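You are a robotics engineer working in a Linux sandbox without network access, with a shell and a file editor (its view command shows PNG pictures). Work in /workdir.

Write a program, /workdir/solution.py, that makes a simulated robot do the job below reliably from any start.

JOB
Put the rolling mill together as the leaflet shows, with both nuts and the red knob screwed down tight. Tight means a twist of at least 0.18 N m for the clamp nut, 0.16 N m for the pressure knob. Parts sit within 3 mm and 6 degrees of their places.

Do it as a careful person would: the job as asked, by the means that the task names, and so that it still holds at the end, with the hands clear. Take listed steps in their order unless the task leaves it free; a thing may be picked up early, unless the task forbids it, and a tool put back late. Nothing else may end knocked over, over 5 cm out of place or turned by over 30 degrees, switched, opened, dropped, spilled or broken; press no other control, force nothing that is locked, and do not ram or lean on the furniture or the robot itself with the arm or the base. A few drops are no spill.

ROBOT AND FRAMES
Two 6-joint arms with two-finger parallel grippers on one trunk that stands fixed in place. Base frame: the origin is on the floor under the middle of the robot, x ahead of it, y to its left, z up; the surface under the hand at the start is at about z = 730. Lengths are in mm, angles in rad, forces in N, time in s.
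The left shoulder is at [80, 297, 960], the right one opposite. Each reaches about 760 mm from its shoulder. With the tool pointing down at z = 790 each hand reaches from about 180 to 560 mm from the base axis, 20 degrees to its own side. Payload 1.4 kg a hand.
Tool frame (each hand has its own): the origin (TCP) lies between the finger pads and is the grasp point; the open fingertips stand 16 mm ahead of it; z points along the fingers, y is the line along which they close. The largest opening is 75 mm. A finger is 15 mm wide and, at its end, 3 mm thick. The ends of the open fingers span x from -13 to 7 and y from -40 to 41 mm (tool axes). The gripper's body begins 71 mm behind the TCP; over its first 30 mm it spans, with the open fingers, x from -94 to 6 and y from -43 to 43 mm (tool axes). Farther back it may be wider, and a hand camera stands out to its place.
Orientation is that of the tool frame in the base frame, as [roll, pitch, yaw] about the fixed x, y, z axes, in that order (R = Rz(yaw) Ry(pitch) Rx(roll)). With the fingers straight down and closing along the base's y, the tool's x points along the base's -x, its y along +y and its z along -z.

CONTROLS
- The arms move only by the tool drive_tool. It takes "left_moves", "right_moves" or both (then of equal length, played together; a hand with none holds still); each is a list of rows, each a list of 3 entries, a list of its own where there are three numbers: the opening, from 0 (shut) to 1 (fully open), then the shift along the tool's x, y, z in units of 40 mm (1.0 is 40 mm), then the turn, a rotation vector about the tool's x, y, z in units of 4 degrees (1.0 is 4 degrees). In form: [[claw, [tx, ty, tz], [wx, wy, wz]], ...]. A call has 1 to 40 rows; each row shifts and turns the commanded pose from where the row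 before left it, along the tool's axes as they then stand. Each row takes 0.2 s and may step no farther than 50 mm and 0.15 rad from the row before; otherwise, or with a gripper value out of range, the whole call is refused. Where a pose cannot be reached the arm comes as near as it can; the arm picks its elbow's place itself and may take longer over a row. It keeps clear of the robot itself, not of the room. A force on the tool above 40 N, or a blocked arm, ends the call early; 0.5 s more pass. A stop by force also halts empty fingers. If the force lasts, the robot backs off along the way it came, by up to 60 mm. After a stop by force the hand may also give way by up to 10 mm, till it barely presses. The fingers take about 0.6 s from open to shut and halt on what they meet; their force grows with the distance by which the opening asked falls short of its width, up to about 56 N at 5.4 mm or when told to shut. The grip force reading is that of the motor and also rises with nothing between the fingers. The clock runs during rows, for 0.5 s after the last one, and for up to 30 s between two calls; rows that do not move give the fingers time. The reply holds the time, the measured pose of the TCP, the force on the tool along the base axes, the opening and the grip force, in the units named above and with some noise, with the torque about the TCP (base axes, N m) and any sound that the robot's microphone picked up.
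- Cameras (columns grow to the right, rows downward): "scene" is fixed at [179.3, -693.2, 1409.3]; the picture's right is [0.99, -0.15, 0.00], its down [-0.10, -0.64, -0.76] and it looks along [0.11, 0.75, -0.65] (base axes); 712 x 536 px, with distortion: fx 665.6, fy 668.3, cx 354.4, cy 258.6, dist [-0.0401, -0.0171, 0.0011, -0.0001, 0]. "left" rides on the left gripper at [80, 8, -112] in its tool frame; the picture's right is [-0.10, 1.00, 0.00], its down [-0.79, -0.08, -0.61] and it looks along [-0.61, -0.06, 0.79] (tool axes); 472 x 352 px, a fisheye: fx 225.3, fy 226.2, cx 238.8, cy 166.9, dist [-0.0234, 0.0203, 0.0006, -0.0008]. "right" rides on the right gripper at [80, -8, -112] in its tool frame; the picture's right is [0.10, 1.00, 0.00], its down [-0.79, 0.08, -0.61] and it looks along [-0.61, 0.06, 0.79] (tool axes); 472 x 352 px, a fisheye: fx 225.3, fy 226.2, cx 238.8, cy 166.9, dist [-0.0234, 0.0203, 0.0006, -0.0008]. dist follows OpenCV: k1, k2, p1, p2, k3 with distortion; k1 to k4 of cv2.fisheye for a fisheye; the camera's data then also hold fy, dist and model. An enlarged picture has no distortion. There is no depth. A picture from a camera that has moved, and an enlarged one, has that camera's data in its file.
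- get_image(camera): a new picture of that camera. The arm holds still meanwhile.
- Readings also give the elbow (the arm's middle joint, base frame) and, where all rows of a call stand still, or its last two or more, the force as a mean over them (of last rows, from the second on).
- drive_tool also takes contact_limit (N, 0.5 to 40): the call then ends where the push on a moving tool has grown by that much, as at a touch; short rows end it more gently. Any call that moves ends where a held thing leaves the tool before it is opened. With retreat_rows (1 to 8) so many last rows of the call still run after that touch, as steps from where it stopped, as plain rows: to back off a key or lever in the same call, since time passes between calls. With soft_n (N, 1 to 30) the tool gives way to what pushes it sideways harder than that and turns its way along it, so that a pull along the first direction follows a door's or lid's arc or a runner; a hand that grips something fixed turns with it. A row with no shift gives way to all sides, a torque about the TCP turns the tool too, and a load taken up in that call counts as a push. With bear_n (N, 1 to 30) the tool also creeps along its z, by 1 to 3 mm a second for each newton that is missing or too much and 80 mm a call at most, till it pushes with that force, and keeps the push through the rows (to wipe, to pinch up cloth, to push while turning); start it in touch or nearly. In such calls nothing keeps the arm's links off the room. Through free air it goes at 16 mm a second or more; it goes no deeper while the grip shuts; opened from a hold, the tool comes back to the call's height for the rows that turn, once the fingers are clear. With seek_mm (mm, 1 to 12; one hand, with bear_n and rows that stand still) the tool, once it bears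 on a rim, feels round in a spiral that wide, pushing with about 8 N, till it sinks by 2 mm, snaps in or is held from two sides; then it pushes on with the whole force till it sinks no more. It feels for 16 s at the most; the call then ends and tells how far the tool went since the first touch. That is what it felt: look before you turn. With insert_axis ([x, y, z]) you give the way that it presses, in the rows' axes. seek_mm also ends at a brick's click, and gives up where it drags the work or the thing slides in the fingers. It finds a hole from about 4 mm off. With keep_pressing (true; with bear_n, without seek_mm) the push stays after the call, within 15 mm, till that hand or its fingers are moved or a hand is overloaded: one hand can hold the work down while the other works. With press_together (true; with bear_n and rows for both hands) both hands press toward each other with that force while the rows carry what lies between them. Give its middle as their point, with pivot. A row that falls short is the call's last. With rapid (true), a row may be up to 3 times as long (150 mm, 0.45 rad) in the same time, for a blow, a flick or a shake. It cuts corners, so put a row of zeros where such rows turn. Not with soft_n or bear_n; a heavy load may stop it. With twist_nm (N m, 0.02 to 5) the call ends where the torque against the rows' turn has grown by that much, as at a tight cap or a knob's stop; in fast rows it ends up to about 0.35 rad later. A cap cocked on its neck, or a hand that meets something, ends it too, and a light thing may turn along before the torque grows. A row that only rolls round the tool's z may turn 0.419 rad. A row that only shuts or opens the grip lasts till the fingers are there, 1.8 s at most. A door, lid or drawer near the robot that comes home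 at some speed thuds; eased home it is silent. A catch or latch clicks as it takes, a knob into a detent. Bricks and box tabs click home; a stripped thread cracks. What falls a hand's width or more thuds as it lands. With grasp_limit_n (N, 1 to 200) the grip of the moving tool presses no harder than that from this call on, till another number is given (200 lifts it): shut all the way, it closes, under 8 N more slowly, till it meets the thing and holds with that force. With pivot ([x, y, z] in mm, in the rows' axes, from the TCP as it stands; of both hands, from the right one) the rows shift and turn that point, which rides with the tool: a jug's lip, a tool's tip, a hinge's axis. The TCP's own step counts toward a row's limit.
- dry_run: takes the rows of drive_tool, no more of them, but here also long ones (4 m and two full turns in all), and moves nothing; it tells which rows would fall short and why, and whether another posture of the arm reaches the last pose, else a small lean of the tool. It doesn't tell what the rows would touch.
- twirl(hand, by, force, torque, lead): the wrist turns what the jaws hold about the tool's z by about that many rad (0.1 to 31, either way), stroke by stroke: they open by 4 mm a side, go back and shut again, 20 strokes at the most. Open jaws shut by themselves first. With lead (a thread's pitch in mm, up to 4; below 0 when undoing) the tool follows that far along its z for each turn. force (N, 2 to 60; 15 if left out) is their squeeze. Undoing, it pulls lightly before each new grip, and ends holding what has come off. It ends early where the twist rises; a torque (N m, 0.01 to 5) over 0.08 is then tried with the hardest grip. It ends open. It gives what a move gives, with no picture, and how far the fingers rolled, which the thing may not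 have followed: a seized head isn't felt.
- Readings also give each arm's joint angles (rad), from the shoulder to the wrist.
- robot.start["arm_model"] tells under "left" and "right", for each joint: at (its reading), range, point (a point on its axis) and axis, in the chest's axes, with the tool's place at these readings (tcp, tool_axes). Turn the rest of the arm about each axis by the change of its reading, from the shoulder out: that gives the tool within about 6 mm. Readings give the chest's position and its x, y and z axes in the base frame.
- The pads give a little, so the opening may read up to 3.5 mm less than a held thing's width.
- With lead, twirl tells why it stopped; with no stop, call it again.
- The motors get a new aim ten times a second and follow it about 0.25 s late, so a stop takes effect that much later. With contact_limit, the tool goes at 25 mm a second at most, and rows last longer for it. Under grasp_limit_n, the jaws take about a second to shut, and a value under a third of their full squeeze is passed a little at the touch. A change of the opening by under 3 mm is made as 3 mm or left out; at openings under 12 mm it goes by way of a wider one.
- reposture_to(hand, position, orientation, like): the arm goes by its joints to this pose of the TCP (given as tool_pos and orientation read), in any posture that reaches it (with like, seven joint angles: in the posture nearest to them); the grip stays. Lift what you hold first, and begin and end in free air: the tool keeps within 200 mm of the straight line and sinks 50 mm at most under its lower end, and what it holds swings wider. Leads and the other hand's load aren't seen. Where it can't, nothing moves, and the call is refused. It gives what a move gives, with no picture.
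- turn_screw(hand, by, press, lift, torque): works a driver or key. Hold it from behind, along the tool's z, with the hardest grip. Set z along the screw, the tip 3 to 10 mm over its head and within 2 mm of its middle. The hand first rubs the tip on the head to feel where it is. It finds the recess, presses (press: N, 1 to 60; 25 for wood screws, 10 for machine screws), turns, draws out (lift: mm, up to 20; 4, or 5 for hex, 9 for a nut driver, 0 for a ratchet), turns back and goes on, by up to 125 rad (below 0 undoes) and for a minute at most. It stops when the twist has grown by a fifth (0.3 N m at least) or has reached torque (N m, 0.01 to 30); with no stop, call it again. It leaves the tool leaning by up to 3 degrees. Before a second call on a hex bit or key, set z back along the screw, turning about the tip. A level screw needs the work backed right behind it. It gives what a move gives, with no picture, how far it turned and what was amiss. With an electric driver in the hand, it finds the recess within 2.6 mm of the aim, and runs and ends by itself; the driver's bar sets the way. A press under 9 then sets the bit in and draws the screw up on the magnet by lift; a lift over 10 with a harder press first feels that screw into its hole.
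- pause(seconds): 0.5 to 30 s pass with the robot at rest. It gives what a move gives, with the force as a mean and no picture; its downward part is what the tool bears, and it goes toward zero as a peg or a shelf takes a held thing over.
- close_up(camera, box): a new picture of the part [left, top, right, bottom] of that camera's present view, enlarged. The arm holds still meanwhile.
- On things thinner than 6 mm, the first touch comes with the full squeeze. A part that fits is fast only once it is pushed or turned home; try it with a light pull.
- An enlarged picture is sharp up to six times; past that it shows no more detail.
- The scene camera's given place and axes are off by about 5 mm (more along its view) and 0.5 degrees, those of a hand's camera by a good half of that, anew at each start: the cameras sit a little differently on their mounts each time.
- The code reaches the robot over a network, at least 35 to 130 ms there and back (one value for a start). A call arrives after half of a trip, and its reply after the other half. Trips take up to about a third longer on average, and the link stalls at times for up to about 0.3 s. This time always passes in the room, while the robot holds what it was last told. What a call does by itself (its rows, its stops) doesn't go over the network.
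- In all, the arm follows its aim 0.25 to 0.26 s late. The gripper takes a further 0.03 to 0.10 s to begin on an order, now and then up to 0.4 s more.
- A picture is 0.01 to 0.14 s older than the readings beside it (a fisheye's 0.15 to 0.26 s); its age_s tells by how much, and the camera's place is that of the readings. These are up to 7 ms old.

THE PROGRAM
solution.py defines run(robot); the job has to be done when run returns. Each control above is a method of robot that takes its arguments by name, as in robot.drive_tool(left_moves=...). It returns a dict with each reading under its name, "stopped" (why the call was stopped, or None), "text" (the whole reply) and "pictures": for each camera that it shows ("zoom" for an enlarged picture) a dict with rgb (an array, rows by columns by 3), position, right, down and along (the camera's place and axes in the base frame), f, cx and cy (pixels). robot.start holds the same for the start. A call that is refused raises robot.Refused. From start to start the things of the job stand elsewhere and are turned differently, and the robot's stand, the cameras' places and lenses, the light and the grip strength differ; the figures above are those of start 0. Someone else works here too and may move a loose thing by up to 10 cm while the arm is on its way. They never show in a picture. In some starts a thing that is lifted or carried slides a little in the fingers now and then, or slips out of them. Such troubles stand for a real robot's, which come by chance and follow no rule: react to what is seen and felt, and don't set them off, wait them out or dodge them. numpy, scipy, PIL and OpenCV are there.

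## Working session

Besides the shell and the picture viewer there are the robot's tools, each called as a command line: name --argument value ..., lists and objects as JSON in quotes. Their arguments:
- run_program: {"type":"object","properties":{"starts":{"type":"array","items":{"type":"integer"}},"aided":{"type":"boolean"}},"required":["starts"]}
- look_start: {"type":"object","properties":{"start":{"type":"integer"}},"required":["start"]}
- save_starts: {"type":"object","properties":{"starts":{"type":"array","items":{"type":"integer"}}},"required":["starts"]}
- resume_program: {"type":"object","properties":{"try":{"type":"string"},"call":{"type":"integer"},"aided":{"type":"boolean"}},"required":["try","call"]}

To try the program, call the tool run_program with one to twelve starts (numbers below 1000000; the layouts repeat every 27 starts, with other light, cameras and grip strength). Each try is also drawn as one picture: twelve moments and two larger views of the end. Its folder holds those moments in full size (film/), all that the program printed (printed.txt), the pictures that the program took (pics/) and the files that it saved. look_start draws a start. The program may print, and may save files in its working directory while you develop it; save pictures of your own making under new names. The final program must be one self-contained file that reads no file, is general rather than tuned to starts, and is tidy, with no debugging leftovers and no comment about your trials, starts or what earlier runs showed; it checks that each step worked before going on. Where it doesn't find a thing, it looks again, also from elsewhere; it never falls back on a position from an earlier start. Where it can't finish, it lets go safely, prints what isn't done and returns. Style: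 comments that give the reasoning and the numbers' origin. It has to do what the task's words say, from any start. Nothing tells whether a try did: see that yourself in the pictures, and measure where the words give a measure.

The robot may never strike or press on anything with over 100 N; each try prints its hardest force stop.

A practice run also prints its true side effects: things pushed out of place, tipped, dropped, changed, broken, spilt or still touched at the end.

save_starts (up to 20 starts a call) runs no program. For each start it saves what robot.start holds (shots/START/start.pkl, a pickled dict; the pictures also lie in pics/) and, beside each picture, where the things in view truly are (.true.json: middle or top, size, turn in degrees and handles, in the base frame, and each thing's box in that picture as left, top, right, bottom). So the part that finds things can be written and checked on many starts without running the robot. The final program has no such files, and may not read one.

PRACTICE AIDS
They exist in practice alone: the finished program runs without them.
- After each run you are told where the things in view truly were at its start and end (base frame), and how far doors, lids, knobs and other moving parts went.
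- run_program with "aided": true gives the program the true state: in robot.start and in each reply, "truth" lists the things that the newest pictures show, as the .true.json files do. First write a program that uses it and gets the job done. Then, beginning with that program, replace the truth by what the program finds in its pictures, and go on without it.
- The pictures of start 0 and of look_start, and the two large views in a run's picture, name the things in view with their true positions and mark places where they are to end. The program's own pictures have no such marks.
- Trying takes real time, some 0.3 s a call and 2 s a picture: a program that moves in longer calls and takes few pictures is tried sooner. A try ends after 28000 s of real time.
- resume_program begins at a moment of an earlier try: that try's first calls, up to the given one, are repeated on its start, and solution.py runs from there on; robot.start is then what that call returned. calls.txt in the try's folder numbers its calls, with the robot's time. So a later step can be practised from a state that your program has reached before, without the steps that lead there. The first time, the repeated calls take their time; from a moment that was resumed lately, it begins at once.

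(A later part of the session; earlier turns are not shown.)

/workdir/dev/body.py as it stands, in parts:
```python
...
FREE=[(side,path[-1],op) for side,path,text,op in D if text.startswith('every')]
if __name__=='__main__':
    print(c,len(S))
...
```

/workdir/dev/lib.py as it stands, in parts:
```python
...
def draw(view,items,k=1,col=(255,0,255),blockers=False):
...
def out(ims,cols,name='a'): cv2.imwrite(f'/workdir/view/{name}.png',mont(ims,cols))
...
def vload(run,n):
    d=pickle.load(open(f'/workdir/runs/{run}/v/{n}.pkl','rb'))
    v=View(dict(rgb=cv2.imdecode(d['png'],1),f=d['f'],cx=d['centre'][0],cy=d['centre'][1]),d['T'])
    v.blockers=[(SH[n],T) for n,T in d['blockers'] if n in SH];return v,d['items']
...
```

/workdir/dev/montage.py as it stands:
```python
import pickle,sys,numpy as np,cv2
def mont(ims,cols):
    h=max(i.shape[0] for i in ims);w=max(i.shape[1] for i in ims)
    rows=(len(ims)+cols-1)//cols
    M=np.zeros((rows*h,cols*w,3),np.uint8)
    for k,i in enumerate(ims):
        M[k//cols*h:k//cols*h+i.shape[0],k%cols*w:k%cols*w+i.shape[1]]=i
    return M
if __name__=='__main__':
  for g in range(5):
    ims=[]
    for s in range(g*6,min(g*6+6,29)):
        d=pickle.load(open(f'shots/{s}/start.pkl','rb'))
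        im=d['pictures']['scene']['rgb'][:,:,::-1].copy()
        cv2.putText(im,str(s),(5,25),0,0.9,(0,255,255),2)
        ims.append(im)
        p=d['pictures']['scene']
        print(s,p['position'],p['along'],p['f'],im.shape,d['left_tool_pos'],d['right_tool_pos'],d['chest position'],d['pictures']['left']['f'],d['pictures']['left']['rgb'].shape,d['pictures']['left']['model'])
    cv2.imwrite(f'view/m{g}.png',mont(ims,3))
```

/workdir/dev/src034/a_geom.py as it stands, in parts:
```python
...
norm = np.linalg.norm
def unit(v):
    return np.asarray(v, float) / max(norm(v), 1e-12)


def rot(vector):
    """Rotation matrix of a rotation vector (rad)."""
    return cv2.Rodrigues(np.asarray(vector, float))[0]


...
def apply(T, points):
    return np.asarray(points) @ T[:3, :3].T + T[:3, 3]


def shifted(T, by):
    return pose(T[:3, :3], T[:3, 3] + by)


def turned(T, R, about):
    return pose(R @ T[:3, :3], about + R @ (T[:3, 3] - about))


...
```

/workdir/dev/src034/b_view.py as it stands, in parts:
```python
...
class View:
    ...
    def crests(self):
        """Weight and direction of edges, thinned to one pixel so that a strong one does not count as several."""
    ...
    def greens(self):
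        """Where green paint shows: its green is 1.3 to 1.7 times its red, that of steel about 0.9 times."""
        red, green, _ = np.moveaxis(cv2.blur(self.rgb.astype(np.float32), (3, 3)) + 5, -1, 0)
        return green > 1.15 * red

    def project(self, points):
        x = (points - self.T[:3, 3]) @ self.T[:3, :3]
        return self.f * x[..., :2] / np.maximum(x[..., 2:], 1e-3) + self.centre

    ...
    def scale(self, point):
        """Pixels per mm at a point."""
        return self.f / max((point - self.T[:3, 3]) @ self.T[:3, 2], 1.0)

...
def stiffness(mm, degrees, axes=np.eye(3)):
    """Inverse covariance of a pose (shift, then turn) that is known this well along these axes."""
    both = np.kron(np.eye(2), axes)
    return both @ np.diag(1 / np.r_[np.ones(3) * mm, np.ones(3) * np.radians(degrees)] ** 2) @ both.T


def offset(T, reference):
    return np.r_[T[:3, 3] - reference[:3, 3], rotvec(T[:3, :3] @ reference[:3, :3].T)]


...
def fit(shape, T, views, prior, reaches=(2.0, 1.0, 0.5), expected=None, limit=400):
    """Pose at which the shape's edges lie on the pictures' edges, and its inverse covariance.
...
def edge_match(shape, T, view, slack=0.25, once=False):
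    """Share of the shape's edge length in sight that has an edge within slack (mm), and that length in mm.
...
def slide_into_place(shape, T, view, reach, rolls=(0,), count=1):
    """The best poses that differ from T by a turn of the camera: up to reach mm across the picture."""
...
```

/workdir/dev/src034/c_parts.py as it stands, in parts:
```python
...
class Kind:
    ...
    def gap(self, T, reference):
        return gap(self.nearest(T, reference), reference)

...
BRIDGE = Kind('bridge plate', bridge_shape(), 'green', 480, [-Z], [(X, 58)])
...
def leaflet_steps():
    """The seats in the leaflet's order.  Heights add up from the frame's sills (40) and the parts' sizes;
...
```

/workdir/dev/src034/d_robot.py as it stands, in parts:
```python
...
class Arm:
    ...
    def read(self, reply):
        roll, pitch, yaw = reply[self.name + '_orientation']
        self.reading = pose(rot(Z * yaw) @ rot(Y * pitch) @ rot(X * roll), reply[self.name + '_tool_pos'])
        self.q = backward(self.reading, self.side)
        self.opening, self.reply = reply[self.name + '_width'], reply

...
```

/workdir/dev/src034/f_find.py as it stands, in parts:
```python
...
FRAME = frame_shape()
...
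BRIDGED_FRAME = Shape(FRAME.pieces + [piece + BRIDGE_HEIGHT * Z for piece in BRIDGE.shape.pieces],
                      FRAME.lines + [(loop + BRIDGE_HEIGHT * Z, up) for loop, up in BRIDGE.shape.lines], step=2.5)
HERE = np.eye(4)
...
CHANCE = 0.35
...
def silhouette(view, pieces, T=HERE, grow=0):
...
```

View /workdir/view/a.png

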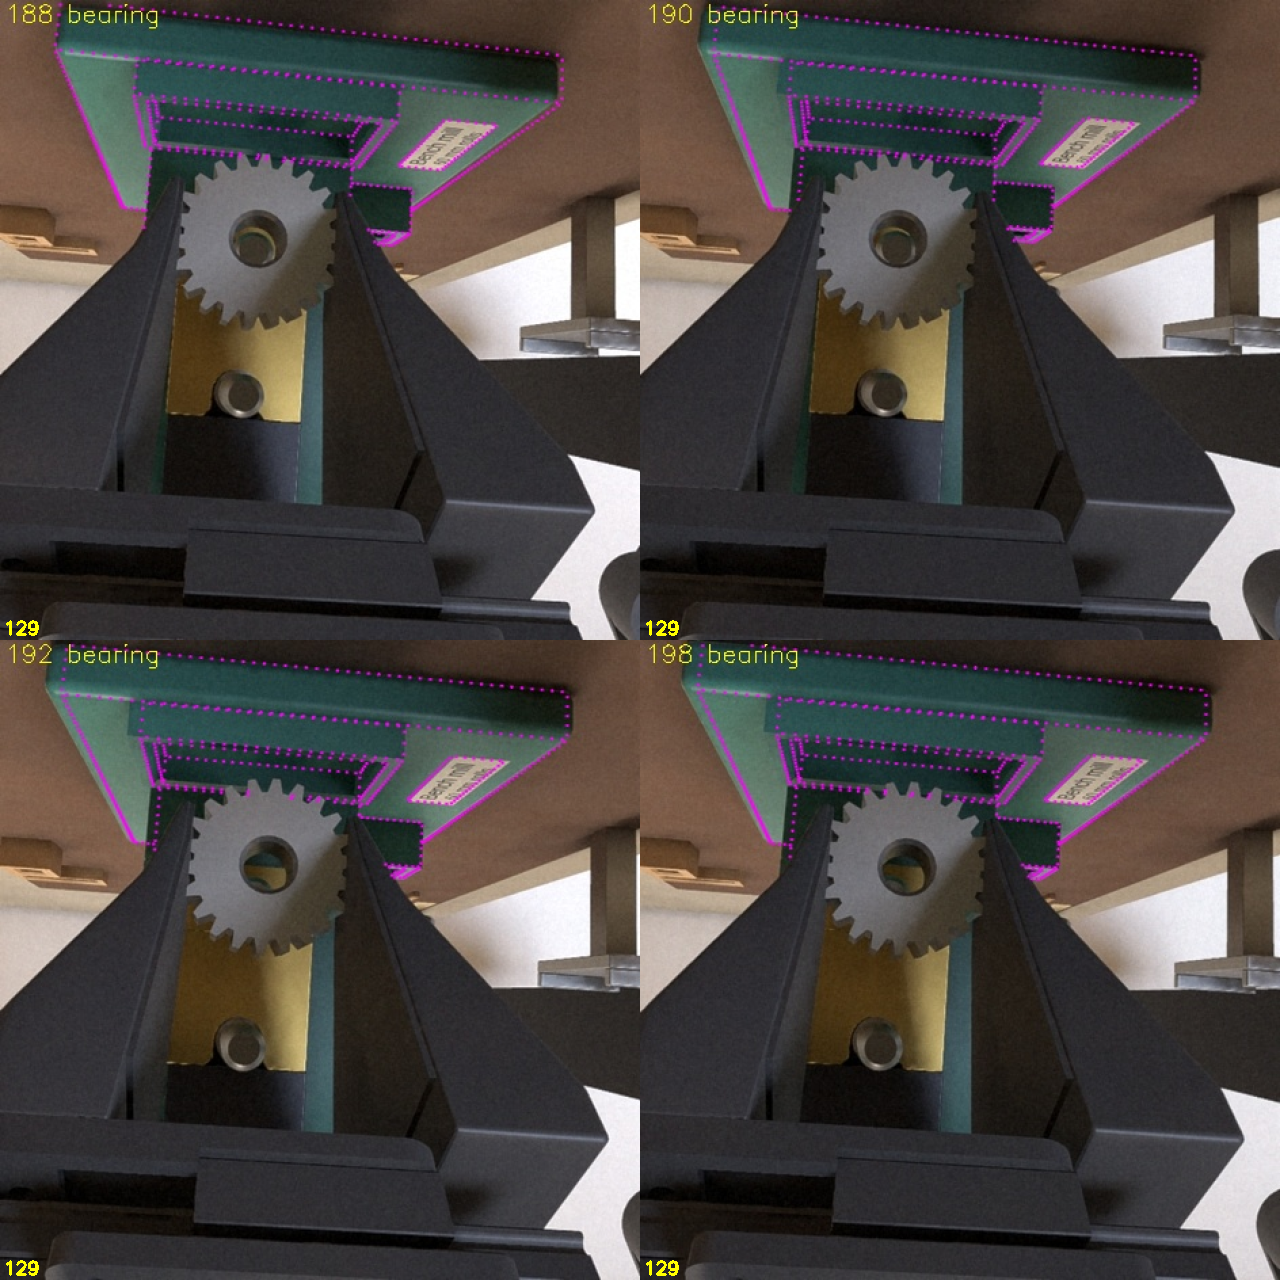

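```bash
cd /workdir && cat src/b_view.py && cat dev/lib.py
```

```text
# ----------------------------------------------------------------------------------------------
# Pictures, and fitting a shape's edges to them.
# ----------------------------------------------------------------------------------------------

def camera_pose(picture):
    axes = np.array([picture['right'], picture['down'], picture['along']]).T
    return pose(nearest_rotation(axes), picture['position'])


class View:
    """An enlarged (so undistorted) picture, where it was taken from, and what blocks its sight."""

    def __init__(self, picture, T=None):
        self.rgb = picture['rgb']
        self.T = camera_pose(picture) if T is None else T
        self.f, self.centre = picture['f'], np.array([picture['cx'], picture['cy']])
        self.size = np.array(self.rgb.shape[1::-1])
        self.blockers, self.maps = [], {}

    def move(self, by):
        self.T, self.blockers = by @ self.T, [(shape, by @ T) for shape, T in self.blockers]

    def slopes(self):
        """Gradients of the three colours, as shares of the brightness nearby so that dark parts count too."""
        smooth = cv2.GaussianBlur(self.rgb.astype(np.float32), (0, 0), 0.9)
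        level = cv2.GaussianBlur(smooth, (0, 0), 4) + 30
        return [cv2.Sobel(smooth, cv2.CV_32F, *d, scale=0.125) / level for d in ((1, 0), (0, 1))]

    def crests(self):
        """Weight and direction of edges, thinned to one pixel so that a strong one does not count as several."""
        gx, gy = self.slopes
        xx, yy, xy = (cv2.blur((a * b).mean(2), (3, 3)) for a, b in ((gx, gx), (gy, gy), (gx, gy)))
        strength = np.sqrt(np.hypot(xx - yy, 2 * xy))
        angle = np.arctan2(2 * xy, xx - yy) / 2
        u, v = np.meshgrid(*(np.arange(n, dtype=np.float32) for n in self.size))
        c, s = np.cos(angle), np.sin(angle)
        beside = np.maximum(*(cv2.remap(strength, u + k * c, v + k * s, cv2.INTER_LINEAR) for k in (-1, 1)))
        return edge_weight(strength) * (beside <= strength), angle

    def greens(self):
        """Where green paint shows: its green is 1.3 to 1.7 times its red, that of steel about 0.9 times."""
        red, green, _ = np.moveaxis(cv2.blur(self.rgb.astype(np.float32), (3, 3)) + 5, -1, 0)
        return green > 1.15 * red

    def project(self, points):
        x = (points - self.T[:3, 3]) @ self.T[:3, :3]
        return self.f * x[..., :2] / np.maximum(x[..., 2:], 1e-3) + self.centre

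    def ray(self, pixel):
        d = (np.asarray(pixel, float) - self.centre) / self.f
        return np.concatenate([d, np.ones(d.shape[:-1] + (1,))], -1) @ self.T[:3, :3].T

    def on_level(self, pixel, z):
        d = self.ray(pixel)
        return self.T[:3, 3] + d * (z - self.T[2, 3]) / d[..., 2:]

    def scale(self, point):
        """Pixels per mm at a point."""
        return self.f / max((point - self.T[:3, 3]) @ self.T[:3, 2], 1.0)

    def shows(self, points, border=3, blockers=None):
        pixel = self.project(points)
        ok = ((pixel > border) & (pixel < self.size - 1 - border)).all(1)
        for shape, T in self.blockers if blockers is None else blockers:
            back = inv(T)
            if ok.any():
                ok[ok] = ~shape.hides(apply(back, self.T[:3, 3]), apply(back, points[ok]))
        return ok

    def edges(self, shape, T, limit=400):
        """The shape's edge samples in sight: index, outline flag, pixel, unit normal, length in pixels."""
        index, outline = shape.seen_edges(apply(inv(T), self.T[:3, 3]), limit)
        points = apply(T, shape.point[index])
        pixel = self.project(points)
        way = self.project(points + 0.1 * shape.along[index] @ T[:3, :3].T) - pixel
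        stretch = norm(way, axis=1) + 1e-9
        ok = self.shows(points) & (stretch > 0.02 * self.scale(T[:3, 3]))
        normal = np.c_[-way[:, 1], way[:, 0]] / stretch[:, None]
        return index[ok], outline[ok], pixel[ok], normal[ok], (10 * stretch * shape.length[index])[ok]

    def profile(self, pixel, normal, offsets):
        """Strength of edges that run square to each normal, at the given offsets along it."""
        at = (pixel[:, None] + normal[:, None] * offsets[None, :, None]).astype(np.float32)
        gx, gy = (cv2.remap(g, at[..., 0], at[..., 1], cv2.INTER_LINEAR) for g in self.slopes)
        nx, ny = normal[:, 0, None, None], normal[:, 1, None, None]
        across, along = ((gx * nx + gy * ny) ** 2).mean(2), ((gy * nx - gx * ny) ** 2).mean(2)
        return np.sqrt(np.maximum(across - 3 * along, 0))

    def peaks(self, pixel, normal, reach, count=4):
        """Offsets and weights of the strongest edges within reach of each sample."""
        step = 0.7 if reach < 8 else 1.0
        offsets = np.arange(-math.ceil(reach / step) - 1, math.ceil(reach / step) + 2) * step
        g = self.profile(pixel, normal, offsets)
        left, mid, right = g[:, :-2], g[:, 1:-1], g[:, 2:]
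        height = np.where((mid > left) & (mid >= right), mid, 0)
        place = offsets[1:-1] + step * np.clip(0.5 * (left - right) / np.minimum(left - 2 * mid + right, -1e-9), -1, 1)
        best = np.argsort(-height, axis=1)[:, :count]
        return np.take_along_axis(place, best, 1), edge_weight(np.take_along_axis(height, best, 1))


def edge_weight(slope):
    """0 for grain (slopes under about 0.005 a pixel), 1 for a clear edge."""
    return slope ** 2 / (slope ** 2 + 0.012 ** 2)


def stiffness(mm, degrees, axes=np.eye(3)):
    """Inverse covariance of a pose (shift, then turn) that is known this well along these axes."""
    both = np.kron(np.eye(2), axes)
    return both @ np.diag(1 / np.r_[np.ones(3) * mm, np.ones(3) * np.radians(degrees)] ** 2) @ both.T


def offset(T, reference):
    return np.r_[T[:3, 3] - reference[:3, 3], rotvec(T[:3, :3] @ reference[:3, :3].T)]


def nudged(T, step):
    return pose(nearest_rotation(rot(step[3:]) @ T[:3, :3]), T[:3, 3] + step[:3])


def edge_terms(view, local, T, pixel, normal):
    """How far the samples lie along their normals from where they were, and that offset's Jacobian."""
    arm = local @ T[:3, :3].T
    x = (arm + T[:3, 3] - view.T[:3, 3]) @ view.T[:3, :3]
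    flat = x[:, :2] / x[:, 2:]
    moved = ((view.f * flat + view.centre - pixel) * normal).sum(1)
    pull = (view.f / x[:, 2:] * np.c_[normal, -(normal * flat).sum(1)]) @ view.T[:3, :3].T
    return moved, np.c_[pull, np.cross(arm, pull)]


def fit(shape, T, views, prior, reaches=(2.0, 1.0, 0.5), expected=None, limit=400):
    """Pose at which the shape's edges lie on the pictures' edges, and its inverse covariance.

    Each round looks for edges within a reach (mm) of the projected ones and solves with weights that
    fade with distance.  The prior ties the pose to the expected one where the pictures say little."""
    expected = T if expected is None else expected
    information = prior
    for reach in reaches:
        found = []
        for view in views:
            index, _, pixel, normal, length = view.edges(shape, T, limit)
            if len(index) > 4:
                pixels = max(2.5, reach * view.scale(T[:3, 3]))
                # Neighbouring samples share their errors, so about 12 pixels of edge count as one measure.
                found.append((view, shape.point[index], pixel, normal, np.minimum(length / 12, 1), pixels,
                              *view.peaks(pixel, normal, pixels)))
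        for width in (0.7, 0.5, 0.35, 0.25):
            information, pull = prior.copy(), -prior @ offset(T, expected)
            for view, local, pixel, normal, share, pixels, place, weight in found:
                moved, J = edge_terms(view, local, T, pixel, normal)
                miss = place - moved[:, None]
                sigma = max(0.8, width * pixels)
                like = weight * np.exp(-0.5 * (miss / sigma) ** 2)
                pick = like.argmax(1)[:, None]
                w = share * np.take_along_axis(like, pick, 1)[:, 0] / sigma ** 2
                information = information + (J.T * w) @ J
                pull += (J.T * w) @ np.take_along_axis(miss, pick, 1)[:, 0]
            T = nudged(T, np.linalg.solve(information, pull))
    return T, information


def edge_match(shape, T, view, slack=0.25, once=False):
    """Share of the shape's edge length in sight that has an edge within slack (mm), and that length in mm.

    With once, edges of the shape that fall on the same edge of the picture count as one."""
    index, outline, pixel, normal, length = view.edges(shape, T)
    if len(index) < 5:
        return 0.0, 0.0
    scale = view.scale(T[:3, 3])
    sigma = max(0.9, slack * scale)
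    place, weight = view.peaks(pixel, normal, 2 * sigma)
    like = weight * np.exp(-0.5 * (place / sigma) ** 2)
    if once:
        pixel = pixel + normal * np.take_along_axis(place, like.argmax(1)[:, None], 1)
        across, along = (way @ pixel.T - (way * pixel).sum(1)[:, None] for way in (normal, normal[:, ::-1] * [1, -1]))
        same = (abs(across) < sigma) & (abs(normal @ normal.T) > 0.98)
        length = length / np.maximum((same * np.maximum(1 - abs(along) / length, 0)).sum(1), 1)
    return np.average(like.max(1), weights=length * np.where(outline, 1, 0.6)), length.sum() / scale


def slide_into_place(shape, T, view, reach, rolls=(0,), count=1):
    """The best poses that differ from T by a turn of the camera: up to reach mm across the picture."""
    scale = view.scale(T[:3, 3])
    cell = max(2, round(reach * scale / 25))
    n = math.ceil(reach * scale / cell)
    maps = direction_maps(view, cell)
    eye, results = view.T[:3, 3], []
    for roll in rolls:
        rolled = turned(T, rot(unit(T[:3, 3] - eye) * math.radians(roll)), eye)
        _, outline, pixel, normal, length = view.edges(shape, rolled, 250)
        if len(pixel) > 4:
            score = sweep(maps, pixel / cell, normal, length * np.where(outline, 1, 0.6), n)
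            tops = np.argwhere(score == cv2.dilate(score, np.ones((3, 3))))
            results += [(score[i, j], rolled, np.array([j - n, i - n]) * cell) for i, j in tops]
    results.sort(key=lambda r: -r[0])
    middle = view.project(T[:3, 3])
    return [turned(R, swing(view.ray(middle), view.ray(middle + d)), eye) for _, R, d in results[:count]]


DIRECTIONS = 12


def direction_maps(view, cell):
    """For each of 12 edge directions, how surely such an edge is near; one value per cell of pixels."""
    if cell in view.maps:
        return view.maps[cell]
    weight, angle = view.crests
    shrink = np.array([[1 / cell, 0, 0], [0, 1 / cell, 0]])
    size = tuple(int(n / cell) + 1 for n in view.size)
    spread = np.ones((2 * round(cell / 2) + 1,) * 2)
    maps = []
    for k in range(DIRECTIONS):
        fits = weight * np.square(np.square(np.maximum(np.cos(2 * (angle - k * math.pi / DIRECTIONS)), 0)))
        small = cv2.warpAffine(cv2.dilate(fits.astype(np.float32), spread), shrink, size)
        maps.append(np.maximum(small, 0.6 * cv2.dilate(small, np.ones((3, 3)))))
    return view.maps.setdefault(cell, np.array(maps))


def sweep(maps, cells, normal, weight, n):
    """Mean of the direction maps under a set of edge samples, for all shifts of up to n cells."""
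    k = np.round(np.arctan2(normal[:, 1], normal[:, 0]) * DIRECTIONS / np.pi).astype(int) % DIRECTIONS
    u, v = np.round(cells).astype(int).T
    padded = np.pad(maps, ((0, 0), (n + 1, n + 1), (n + 1, n + 1)))
    windows = np.lib.stride_tricks.sliding_window_view(padded, (2 * n + 1, 2 * n + 1), (1, 2))
    return np.tensordot((weight / weight.sum()).astype(np.float32), windows[k, v + 1, u + 1], 1)
import sys,pickle,time,glob,json
sys.path.insert(0,'/workdir/dev')
import base as B
from montage import mont
for _f in sorted(glob.glob('/workdir/src/*.py')): exec(compile(open(_f).read(),_f,'exec'))
np.set_printoptions(precision=2,suppress=True,linewidth=170)
def draw(view,items,k=1,col=(255,0,255),blockers=False):
    im=cv2.resize(view.rgb[:,:,::-1],None,fx=k,fy=k,interpolation=cv2.INTER_CUBIC)
    keep=view.blockers
    if not blockers: view.blockers=[]
    for it in items:
        px=view.edges(it[0],it[1],3000)[2]
        for (u,v) in (px+.5)*k-.5: cv2.circle(im,(int(u*16),int(v*16)),8,it[2] if len(it)>2 else col,-1,cv2.LINE_AA,4)
    view.blockers=keep
    return im
def label(im,t): cv2.putText(im,str(t),(3,14),0,.5,(0,255,255),1);return im
def out(ims,cols,name='a'): cv2.imwrite(f'/workdir/view/{name}.png',mont(ims,cols))
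def unpack(d):
    v=View(dict(rgb=cv2.imdecode(d['png'],1),f=d['f'],cx=d['centre'][0],cy=d['centre'][1]),d['T'])
    v.blockers=list(zip([GRIPPER_BODY,FINGERS[-1],FINGERS[1]],d['blockers']));v.arm=d['arm'];return v
def survey(s,run='01[45]'):
    S=pickle.load(open(glob.glob(f'/workdir/runs/{run}_start{s}/survey.pkl')[-1],'rb'));return [unpack(d) for d in S['views']]
KN={k.name:k for k in KIT}
SH={k.name:k.shape for k in KIT};SH.update({'FRAME':FRAME,'body':GRIPPER_BODY,'f-1':FINGERS[-1],'f1':FINGERS[1],'LEAFLET':LEAFLET,'FIXTURES':FIXTURES})
def vload(run,n):
    d=pickle.load(open(f'/workdir/runs/{run}/v/{n}.pkl','rb'))
    v=View(dict(rgb=cv2.imdecode(d['png'],1),f=d['f'],cx=d['centre'][0],cy=d['centre'][1]),d['T'])
    v.blockers=[(SH[n],T) for n,T in d['blockers'] if n in SH];return v,d['items']
def inspections(run):
    L=open(f'/workdir/runs/{run}/log.txt').read().split('\n');ns=[]
    for l in L:
        w=l.split()
        if len(w)>2 and w[1]=='inspect': ns.append(int(w[2][1:]))
        elif len(w)>2 and w[1]=='found':
            spot=np.array(l.split('[')[1].split(']')[0].split(),float);r=float(l.split(']')[1].split()[0]);yield ns,spot,r;ns=[]
```

```bash
cd /workdir && cat > dev/jumps.py <<'E'
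import re,glob,sys,numpy as np
for d in sorted(glob.glob('runs/03[234]_start*')):
    prev=None;step=None;out=[];n=0
    for l in open(d+'/log.txt'):
        w=l.split()
        if ' STEP ' in l: step=w[2]
        m=re.match(r'c(\d+) bearing #(\d+) (\S+) (\S+) \[(.*)\]',l)
        if m:
            c=int(m[1]);v=np.array(m[5].split(),float);n+=1
            if prev is not None and c-prev<=3 and np.linalg.norm(v[:3])>4: out.append(f'[{step}]#{m[2]}({np.linalg.norm(v[:3]):.0f})')
            prev=c
    print(d[5:],n,' '.join(out))
E
python dev/jumps.py
```

```text
032_start30 115 
032_start31 110 
032_start38 160 [15]#464(7) [15]#470(7)
032_start51 157 [14]#442(5) [14]#444(4)
032_start53 106 
032_start68 127 
032_start69 115 
032_start76 115 [14]#347(5)
033_start104 0 
033_start86 119 
033_start87 131 
033_start89 181 
033_start90 113 [8]#222(4)
033_start91 115 
033_start97 121 
033_start98 113 
034_start108 122 [15]#412(4)
034_start110 112 
034_start121 103 [15]#361(4) [15]#383(4)
034_start127 170 [9]#312(5) [10]#396(9) [10]#398(9) [15]#529(9) [15]#531(9) [15]#585(11)
034_start128 111 [10]#269(5) [10]#285(6)
034_start129 166 [7]#190(8) [7]#216(7) [15]#529(8) [15]#531(7) [15]#570(6) [15]#572(7)
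034_start131 153 [7]#176(8) [7]#178(5) [7]#198(7) [7]#220(7) [7]#246(7) [7]#270(7) [7]#272(4) [8]#296(6) [8]#298(4) [15]#605(4)
034_start133 120 
```

```bash
cd /workdir && cat dev/vv.py; cat > dev/bear.py <<'E'
exec(open('/workdir/dev/lib.py').read())
import re
def bearings(run):
    step=None
    for l in open(f'/workdir/runs/{run}/log.txt'):
        if ' STEP ' in l: step=int(l.split()[2])
        m=re.match(r'c(\d+) bearing #(\d+) (\S+) (\S+) \[(.*)\]',l)
        if m: yield step,int(m[1]),int(m[2]),float(m[3]),float(m[4])
def candidates(view,shape):
    eye, sight = view.T[:3, 3], view.T[:3, 2]
    tries = [shifted(turned(HERE, rot(roll * sight), eye), depth * sight) for roll in (-0.035, 0, 0.035) for depth in (-6, 0, 6)]
    prior=stiffness(5,1.3);T=HERE
    starts = [T, *tries] + [U for start in (T, *tries) for U in slide_into_place(shape, start, view, 12, count=2)]
    fits = [fit(shape, U, [view], prior, (2.5, 1.5, 0.8), expected=T, limit=150)[0] for U in starts]
    fits = [U for k, U in enumerate(fits) if all(max(gap(U, other)) > 0.3 for other in fits[:k])]
    match, length = np.array([edge_match(shape, U, view, 0.4, once=True) for U in fits]).T
    pen=np.array([0.004 * offset(U, T) @ prior @ offset(U, T) for U in fits])
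    hidden=np.any([silhouette(view,s.pieces,U) for s,U in view.blockers],0)
    ev=np.where(view.greens(),1,-1)*~hidden
    area=np.array([ev[silhouette(view,shape.pieces,U)].sum() for U in fits])/view.scale(np.zeros(3))**2
    return fits,match,length,pen,area
if __name__=='__main__':
  for run in sys.argv[1:]:
    R=[];t=time.time()
    for step,c,n,m,l in bearings(run):
        v,items=vload(run,n)
        shape=BRIDGED_FRAME if step>=13 and not any(s is BRIDGE.shape for s,_ in v.blockers) else FRAME
        R.append((step,c,n,items[0][1],shape is FRAME,*candidates(v,shape)))
    pickle.dump(R,open(f'/tmp/bear_{run}.pkl','wb'));print(run,len(R),time.time()-t,flush=True)
E
export OMP_NUM_THREADS=1; (python dev/bear.py 034_start127 034_start129 034_start128 034_start108 033_start86 &  python dev/bear.py 034_start131 033_start89 034_start133 034_start121 034_start110; wait)
```

```text
"""vv.py SIZE COLS RUN:n,n RUN:n ..."""
import sys,cv2
sys.path.insert(0,'/workdir/dev')
from montage import mont
S=int(sys.argv[1]);ims=[]
for a in sys.argv[3:]:
    r,ns=a.split(':');r=r.replace('_','_start')
    for n in ns.split(','):
        im=cv2.resize(cv2.imread(f'/workdir/runs/{r}/v/{n}.jpg'),(S,S),interpolation=cv2.INTER_AREA);cv2.putText(im,r.split('start')[-1],(3,S-6),0,.6,(0,255,255),2);ims.append(im)
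cv2.imwrite('/workdir/view/a.png',mont(ims,int(sys.argv[2])))
034_start131 153 80.92199873924255
034_start127 170 90.82593536376953
033_start89 181 90.6366856098175
034_start129 166 85.17872524261475
034_start128 111 58.41790437698364
034_start133 120 63.329389333724976
034_start121 103 59.075886726379395
034_start108 122 67.94534754753113
034_start110 112 62.34643030166626
033_start86 119 59.75283598899841
```

```bash
cd /workdir && cat > dev/bear2.py <<'E'
exec(open('/workdir/dev/lib.py').read())
W=float(sys.argv[1])
for f in sorted(glob.glob('/tmp/bear_*.pkl')):
    o=[]
    for step,c,n,Trec,plain,fits,match,length,pen,area in pickle.load(open(f,'rb')):
        g0=(match-CHANCE)*length/(length.max()+1)-pen
        g1=((match-CHANCE)*length+W*area)/(length.max()+1)-pen
        a,b=g0.argmax(),g1.argmax()
        d=gap(fits[a],fits[b])[0]
        if d>2.5: o.append(f'[{step}]#{n}:{d:.0f}mm e{(g0[b]-g0[a])*length.max():.0f} a{area[b]-area[a]:.0f}')
    print(f[10:-4],len(o),'; '.join(o)[:900])
E
python dev/bear2.py 0.1
```

```text
033_start86 4 [7]#179:3mm e-24 a288; [7]#181:4mm e-21 a432; [12]#307:3mm e-0 a33; [15]#476:4mm e-15 a336
033_start89 2 [9]#325:3mm e-3 a220; [15]#559:3mm e-5 a147
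034_start108 2 [9]#254:4mm e-33 a658; [15]#443:3mm e-13 a138
034_start110 3 [12]#286:3mm e-3 a100; [14]#355:5mm e-3 a301; [15]#427:4mm e-3 a262
034_start121 3 [7]#167:7mm e-13 a236; [7]#169:4mm e-25 a298; [15]#387:3mm e-6 a90
034_start127 13 [7]#197:7mm e-8 a316; [7]#199:4mm e-18 a290; [9]#256:3mm e-13 a188; [9]#258:3mm e-5 a71; [9]#266:3mm e-16 a183; [9]#282:3mm e-15 a191; [9]#290:3mm e-9 a112; [9]#292:3mm e-0 a131; [9]#310:6mm e-5 a348; [9]#334:3mm e-17 a191; [9]#336:3mm e-1 a6; [9]#338:3mm e-9 a185; [10]#398:9mm e-7 a345
034_start128 2 [10]#285:4mm e-8 a167; [15]#450:4mm e-19 a259
034_start129 12 [0]#32:3mm e-71 a1066; [7]#188:7mm e-28 a461; [7]#200:3mm e-5 a104; [7]#210:3mm e-5 a61; [7]#214:5mm e-19 a403; [9]#322:7mm e-29 a386; [9]#332:7mm e-4 a447; [9]#334:5mm e-11 a236; [9]#340:7mm e-11 a241; [9]#350:7mm e-18 a313; [9]#352:4mm e-12 a486; [10]#368:3mm e-7 a130
034_start131 0 
034_start133 1 [15]#622:3mm e-2 a40
```

```bash
cd /workdir && cat > dev/bear3.py <<'E'
exec(open('/workdir/dev/lib.py').read())
for a in sys.argv[1:]:
    r,ns=a.split(':');ns=list(map(int,ns.split(',')))
    for step,c,n,Trec,plain,fits,match,length,pen,area in pickle.load(open(f"/tmp/bear_{r.replace('_','_start')}.pkl",'rb')):
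        if n in ns:
            print(r,n,'rec',Trec[:3,3].round(1),len(fits))
            g0=((match-CHANCE)*length/(length.max()+1)-pen)*length.max()
            for k in list(np.argsort(-g0)[:4])+list(np.argsort(-area)[:2]): print('   ',fits[k][:3,3].round(1),f'm{match[k]:.2f} L{length[k]:.0f} g{g0[k]:.0f} a{area[k]-area.max():.0f}')
E
python dev/bear3.py 034_129:188,190,192 034_131:176,178; grep -n "png\|imencode" dev/hook_dev.py; OMP_NUM_THREADS=1 python dev/vv.py 640 2 034_131:174,176 034_127:396,398
```

```text
034_129 188 rec [ 0.4 -0.1 -0.1] 23
    [ 0.5 -0.1 -0.2] m0.56 L765 g159 a-461
    [ 0.6  0.7 -0.4] m0.54 L764 g141 a-408
    [ 1.3  6.8 -1.7] m0.54 L735 g131 a0
    [ 0.6  4.2 -0.9] m0.52 L739 g126 a-30
    [ 1.3  6.8 -1.7] m0.54 L735 g131 a0
    [ 0.8  5.1 -1.1] m0.52 L740 g120 a-2
034_129 190 rec [-1.4  7.8 -2.3] 25
    [-1.6  7.6 -1.9] m0.57 L791 g159 a-146
    [ 0.3 -0.7 -0.3] m0.56 L767 g158 a-523
    [ 0.3  0.1 -0.4] m0.55 L760 g153 a-434
    [ 0.5  0.2 -0.5] m0.54 L747 g143 a-448
    [ 0.5  3.8 -1.2] m0.50 L754 g109 a0
    [ 0.2  3.3 -1. ] m0.48 L754 g98 a-92
034_129 192 rec [-1.2  1.   0.1] 23
    [-1.3  0.8  0.1] m0.62 L711 g188 a-78
    [-1.   1.2 -0. ] m0.62 L707 g187 a-51
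    [-0.   0.3  0.7] m0.59 L709 g166 a0
    [ 2.   1.4 -0.5] m0.58 L710 g159 a-7
    [-0.   0.3  0.7] m0.59 L709 g166 a0
    [ 2.   1.4 -0.5] m0.58 L710 g159 a-7
034_131 176 rec [-7.3  3.7  0.7] 22
    [-7.3  3.7  0.9] m0.66 L1184 g354 a0
    [-7.5  2.4  3.7] m0.47 L1144 g115 a-105
    [-7.6  2.   0.9] m0.42 L1175 g62 a-493
    [-5.3 -0.3  4.4] m0.40 L1095 g41 a-846
    [-7.3  3.7  0.9] m0.66 L1184 g354 a0
    [-7.5  2.4  3.7] m0.47 L1144 g115 a-105
034_131 178 rec [4.4 1.3 1. ] 23
    [4.5 1.3 1.1] m0.62 L1287 g343 a-368
    [ 3.7 -0.4  2. ] m0.54 L1303 g243 a-669
    [ 3.1 -1.4  2.5] m0.52 L1290 g215 a-820
    [ 3.5 -1.2  2.8] m0.48 L1317 g166 a-696
    [ 5.7  4.3 -1. ] m0.37 L1253 g4 a0
    [4.9 4.8 0.2] m0.44 L1273 g95 a-208
5:def pack(v): return dict(png=cv2.imencode('.png',v.rgb)[1],T=v.T,f=v.f,centre=v.centre,blockers=[T for _,T in v.blockers[:3]],arm='')
```

View /workdir/view/a.png

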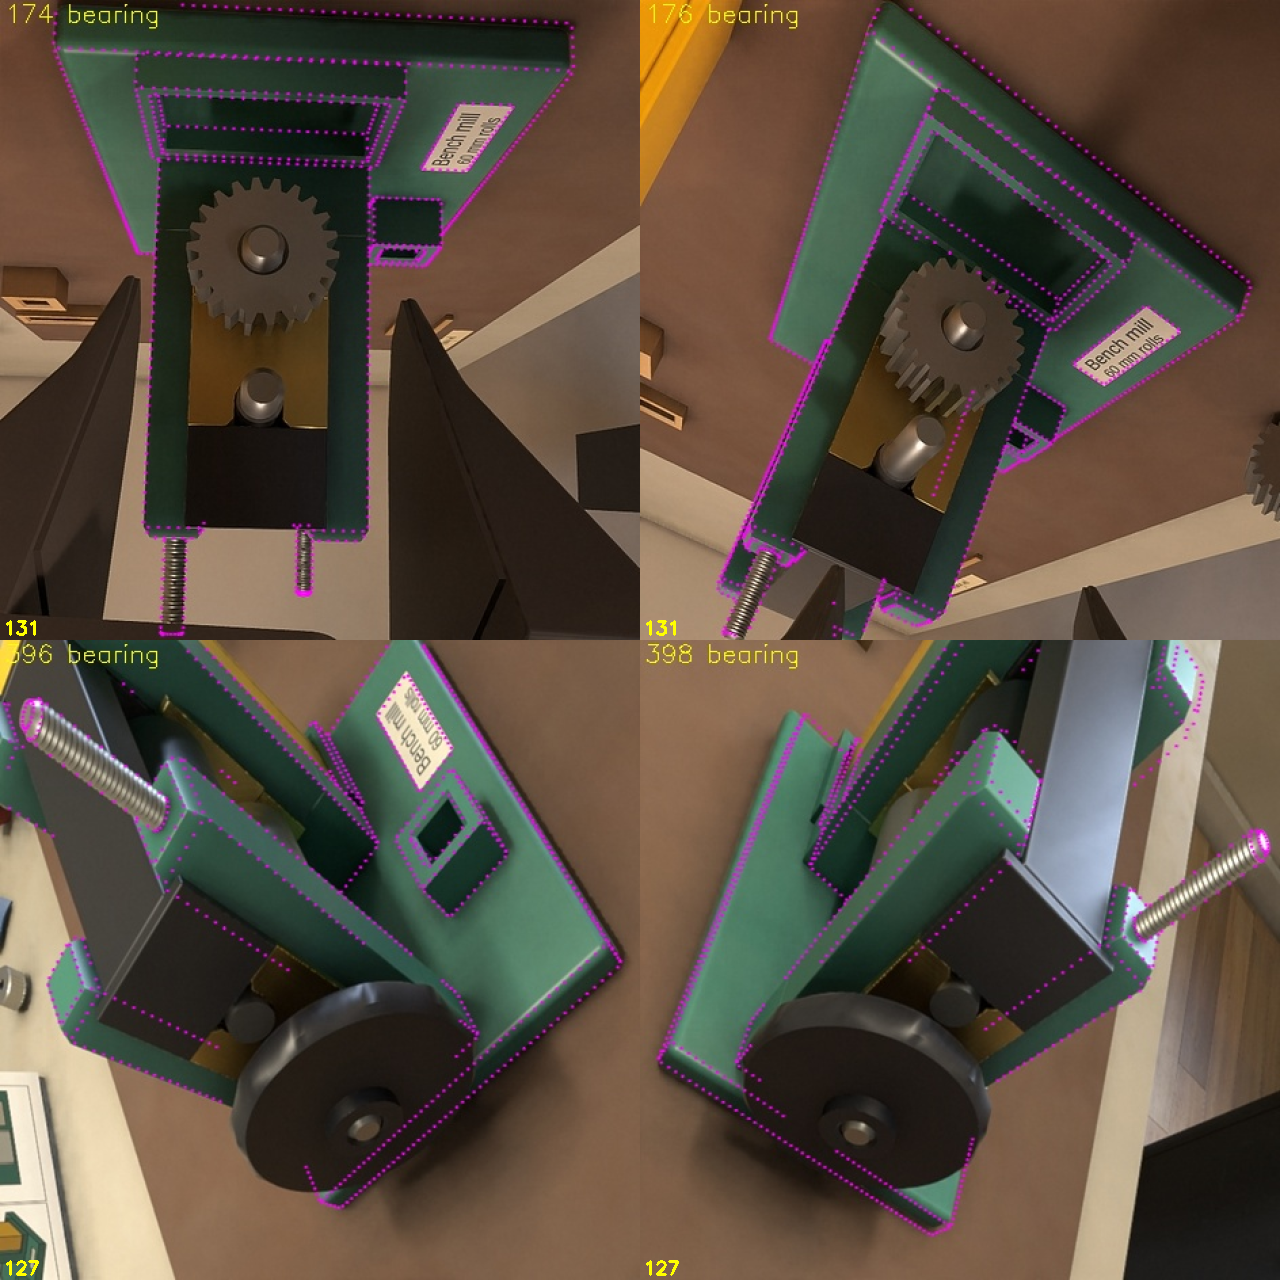

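```bash
cd /workdir && cat > /tmp/m.py <<'E'
exec(open('/workdir/dev/lib.py').read())
ims=[]
for r,n in (('034_start129',190),('034_start131',178),('034_start127',310)):
    v,items=vload(r,n)
    red, green, _ = np.moveaxis(cv2.blur(v.rgb.astype(np.float32), (3, 3)) + 5, -1, 0)
    q=np.log(green/red)
    hidden=np.any([silhouette(v,s.pieces,U) for s,U in v.blockers],0)
    im=np.zeros(v.rgb.shape,np.uint8);im[q>0.14]=(0,200,0);im[(q>0)&(q<=0.14)]=(0,90,0);im[q<-0.1]=(0,0,150);im[hidden]=im[hidden]//2+(90,0,0)
    ims+=[cv2.resize(draw(v,[(FRAME,items[0][1])],blockers=True),(430,430),interpolation=cv2.INTER_AREA),cv2.resize(im,(430,430))]
    w=v.crests[0];ims.append(cv2.resize(cv2.cvtColor((cv2.dilate(w,np.ones((2,2)))*255).astype(np.uint8),cv2.COLOR_GRAY2BGR),(430,430),interpolation=cv2.INTER_AREA))
out(ims,3)
E
OMP_NUM_THREADS=1 python /tmp/m.py
```

```text
(no output)
```

View /workdir/view/a.png

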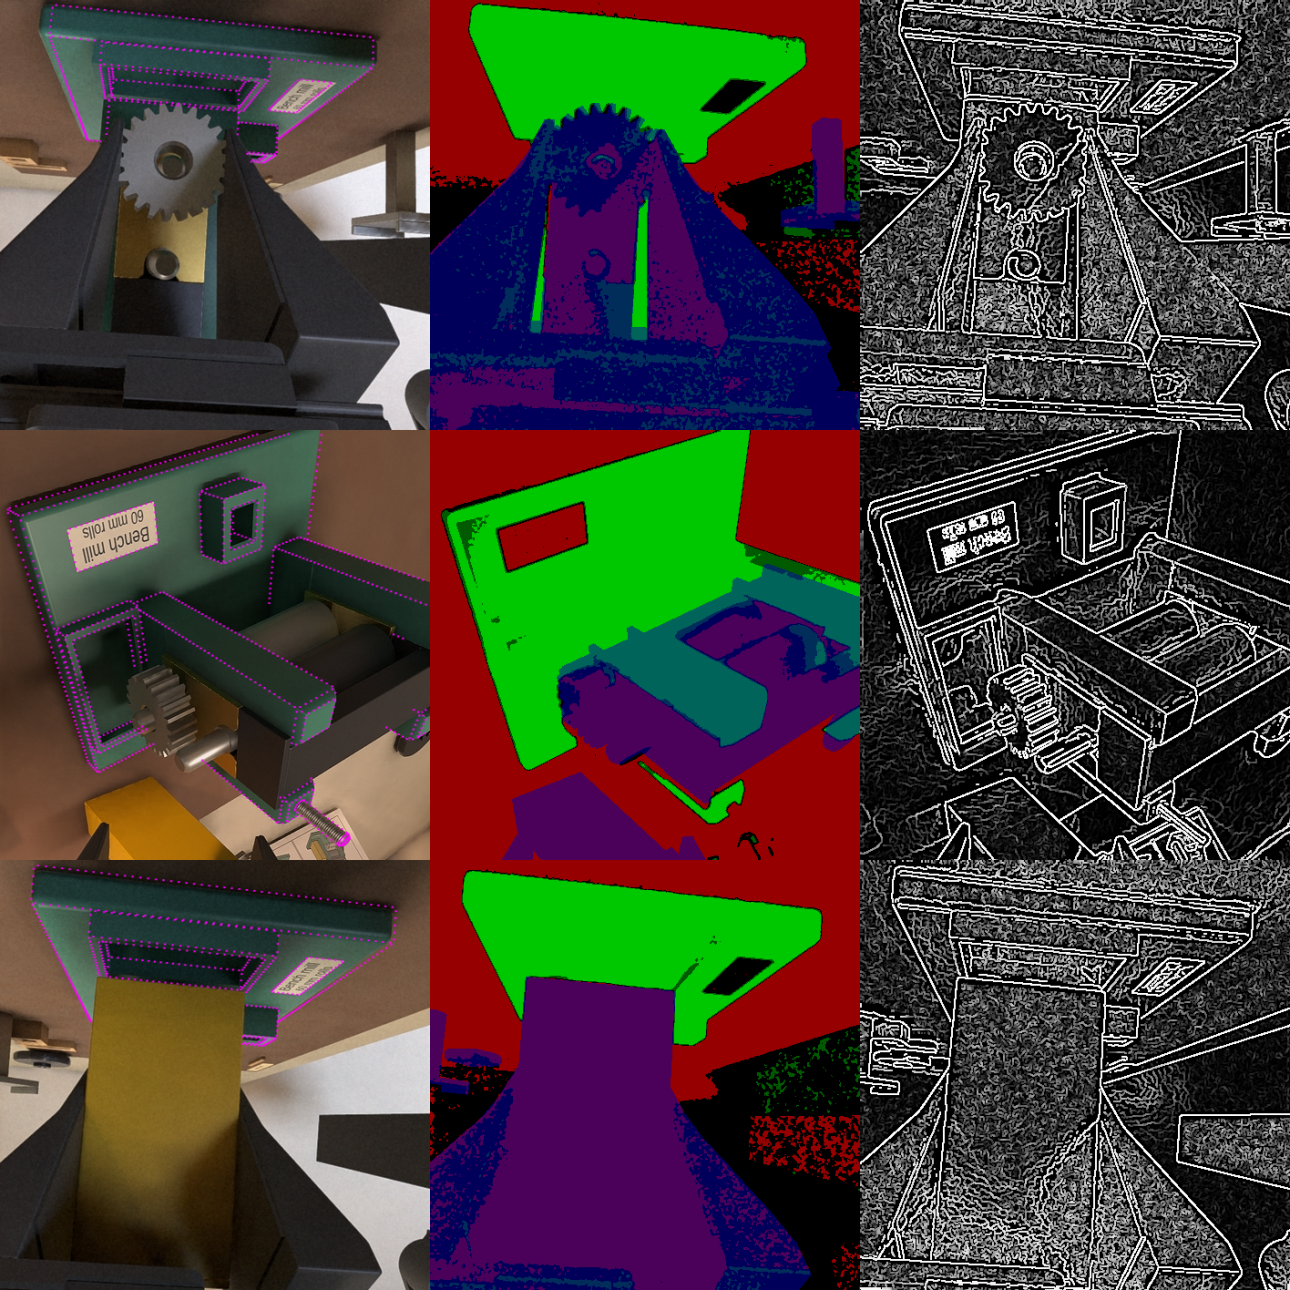

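```bash
cd /workdir && cat > dev/elev.py <<'E'
exec(open('/workdir/dev/lib.py').read())
import re
seats=leaflet_steps();rows=collections.defaultdict(list)
for d in sorted(glob.glob('runs/03[2-9]_start*') if len(sys.argv)<2 else glob.glob(f'runs/{sys.argv[1]}_start*')):
    cur=None;step=0
    for l in open(d+'/log.txt'):
        w=l.split()
        if len(w)<2: continue
        if w[1]=='STEP': step=int(w[2]);cur=None
        if w[1]=='route': cur=dict(el=None,j=0,s=0,n=0,last=None)
        if cur is None: continue
        if w[1]=='bearing': cur['last']=int(w[2][1:])
        if w[1]=='lined' and cur['last']:
            cur['n']+=1
            if cur['el'] is None:
                T=pickle.load(open(f"{d}/v/{cur['last']}.pkl",'rb'))['T'];v=unit(T[:3,3]-seats[step].T[:3,3]-seats[step].way[-2])
                cur['el']=math.degrees(math.asin(v[2]));cur['az']=math.degrees(math.atan2(v[1],v[0]));cur['run']=d.split('start')[1];rows[seats[step].kind.name+(str(step) if step in(7,8) else '')].append(cur)
        if w[1]=='jam': cur['j']+=1
        if w[1]=='SETBACK' and 'does not sit' in l: cur['s']+=1
for k,R in rows.items():
    print(k,' '.join(f"{r['el']:.0f}"+(f"(az{r['az']:.0f} j{r['j']} s{r['s']} {r['run']})" if r['j'] or r['s'] else '') for r in sorted(R,key=lambda r:r['el'])))
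E
OMP_NUM_THREADS=1 python dev/elev.py
```

```text
short bearing block 6(az175 j1 s0 38) 10 11 12 12 12 12 13 13 13 13 13 14 14 14 14 14 14 15 27 28 28 28 28 28 29 29 29 33 41 55 56 56 56 56 56 57 57 57 57 58 58 58 58 58 58(az175 j1 s0 127)
plain roller 14 22 34 34 35 35 35 36 36 36 36 37 37 37 37 37 37 38 38 45 45 46 47
tall bearing block 12(az180 j6 s0 68) 12 14 15 16 16 16 16 16 17 17 17 17 17 18 19 29 30 30 37 37(az175 j1 s0 97) 41 42 42 42 43 43 43 43 44 48 48 49 57 57 58 58 58 58 58 58 58 59 59 59 59 59(az174 j1 s0 31)
dimpled roller 36(az-98 j1 s0 127) 38 39 39 39(az-98 j1 s0 89) 40 40(az99 j2 s0 108) 40 40 41 41 41 41 41 42 42 45 46 46 46 47 47 49
pressure yoke 17 27(az-87 j1 s0 86) 27 28 29 29 29 30 30 43 43 44 44 44 44 44 44 44 44 45 46 47 52
steel gear7 8 9 9(az-86 j0 s1 131) 9(az-87 j0 s1 131) 9 9(az-86 j0 s1 131) 10 10 10 10 10 10 10 10 10 10 11(az-87 j0 s1 131) 11 11 11 11 11(az-85 j6 s0 129) 12 12 13(az-89 j6 s0 129) 67 68 69 69
steel gear8 8 9 9 9 10 10 11 11 11 11 11 12 45 56 56 57 57 57 57 57 57 58 78
gear guard -11 -8 -1(az-86 j6 s0 127) 1(az-87 j6 s0 89) 1(az-87 j6 s0 89) 1(az-84 j6 s0 127) 2(az-86 j2 s0 51) 2(az-87 j1 s0 97) 4(az-84 j4 s0 129) 20 21 30 33 49 53(az85 j5 s0 89) 57(az86 j1 s0 69) 57 58(az82 j1 s0 90) 59 59 60 61 62(az84 j1 s0 30) 66(az80 j3 s0 87) 76 77 78
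hand wheel -8 -7 -6(az89 j2 s0 128) -5 -5 -5 -4 -3 58 68 68 70 76 76 76 76 77 77 77 77 78 86 86
feed rest 20 24 25 25 26 26 26 27 27 27 28 29 31 32 32 32 32 34 37(az177 j6 s0 76) 38 39(az177 j2 s0 87) 39 39 70
bridge plate 12 14 24 25 26 27 27 28 28 29 40 41 41 42 42 42 42 43 45 46 83 86 86
clamp nut -31 -21 -18 -5 10 12 12 14 14 15 16 16 26 28 29 67 82 82 82 83 83 83 83 83(az19 j6 s0 51) 83 83 84 84 84 84 84(az137 j1 s0 110) 84 84 84 84 84 84 84 84 85 85 85 85 85 85 85 85 88(az160 j6 s0 51)
pressure knob -30(az-176 j0 s1 127) -27 -27 -26(az-84 j0 s1 129) -13 -13 2 3 3 5 15 16 16 16 16 17 17 18 31 44 47 53 56 67(az-69 j0 s1 133) 82(az-15 j6 s0 38) 84 86(az116 j6 s0 38)
```

```bash
cd /workdir && sed -n '/^class Shape/,/def distance/p' src/a_geom.py | head -90; cat > /tmp/m.py <<'E'
exec(open('/workdir/dev/lib.py').read())
ims=[]
for r,n,P in (('034_start131',174,[(49.3,-91.5,6),(-69.7,-91.5,6)]),('034_start131',176,[(49.3,-91.5,6),(-69.7,-91.5,6)]),('034_start127',396,[(-69.7,59.5,6),(-28.9,52.9,118)])):
    v,items=vload(r,n);im=draw(v,[(FRAME,items[0][1])],k=3)
    for p in P:
        u=(v.project(apply(items[0][1],np.array(p,float)))*3).astype(int)
        im2=cv2.copyMakeBorder(im,200,200,200,200,0);ims.append(np.clip(im2[u[1]:u[1]+400,u[0]:u[0]+400]*1.5,0,255).astype(np.uint8))
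out(ims,3)
E
OMP_NUM_THREADS=1 python /tmp/m.py
```

```text
class Shape:
    def __init__(self, pieces, lines=(), step=1.5):
        self.pieces, self.lines, planes, edges = [], list(lines), [], []
        for points in pieces:
            hull = ConvexHull(points)
            eq = hull.equations
            self.pieces.append(points[hull.vertices])
            planes.append(eq[np.unique(np.round(eq, 5) + 0.0, axis=0, return_index=True)[1]])
            for i, (corners, others) in enumerate(zip(hull.simplices, hull.neighbors)):
                for k, j in enumerate(others):
                    if i < j and eq[i, :3] @ eq[j, :3] < 0.9999:
                        edges.append((points[corners[k - 1]], points[corners[k - 2]], eq[i, :3], eq[j, :3]))
        self.first = np.cumsum([0] + [len(p) for p in planes[:-1]])
        self.planes = np.vstack(planes).astype(np.float32)
        self.corners = np.vstack(self.pieces)
        self.hull = self.corners[ConvexHull(self.corners).vertices]
        self.low, self.high = self.corners.min(0), self.corners.max(0)
        self.middle = (self.low + self.high) / 2
        self.radius = norm(self.hull - self.middle, axis=1).max()
        edges += [(a, b, n, n) for loop, n in lines for a, b in zip(loop, np.roll(loop, 1, 0))]
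        self._sample_edges(edges, step)
        self.sketches = {}

    def _sample_edges(self, edges, step):
        rows = []
        for a, b, n1, n2 in edges:
            length = norm(b - a)
            n = max(1, round(length / step))
            rows += [np.r_[a + (b - a) * (i + 0.5) / n, (b - a) / length, n1, n2, length / n] for i in range(n)]
        rows = np.array(rows)
        point, along, n1, n2 = rows[:, :3], rows[:, 3:6], rows[:, 6:9], rows[:, 9:12]
        # Where pieces join, an edge may be buried or lie in a flat face: see how much of a small
        # ring round it is inside the body.  Half means flat, all means buried.
        a = (np.arange(24) + 0.5) * np.pi / 12
        side = np.cross(along, n1)
        filled = np.mean([self.distance(point + 0.1 * (np.cos(t) * n1 + np.sin(t) * side)) < 1e-3 for t in a], 0)
        bend = (n1 * n2).sum(1)
        drawn, rounded = bend > 0.9999, (bend > 0.93) & (bend <= 0.9999)
        keep = np.where(drawn | rounded, filled < 0.55, (abs(filled - 0.5) > 0.05) & (filled < 0.9))
        keep &= ~rounded | (self.distance(point + 0.1 * (n1 + n2)) > 0.05)
        self.point, self.along, self.n1, self.n2 = point[keep], along[keep], n1[keep], n2[keep]
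        self.length, self.rounded = rows[keep, 12], rounded[keep]

    def distance(self, points):
```

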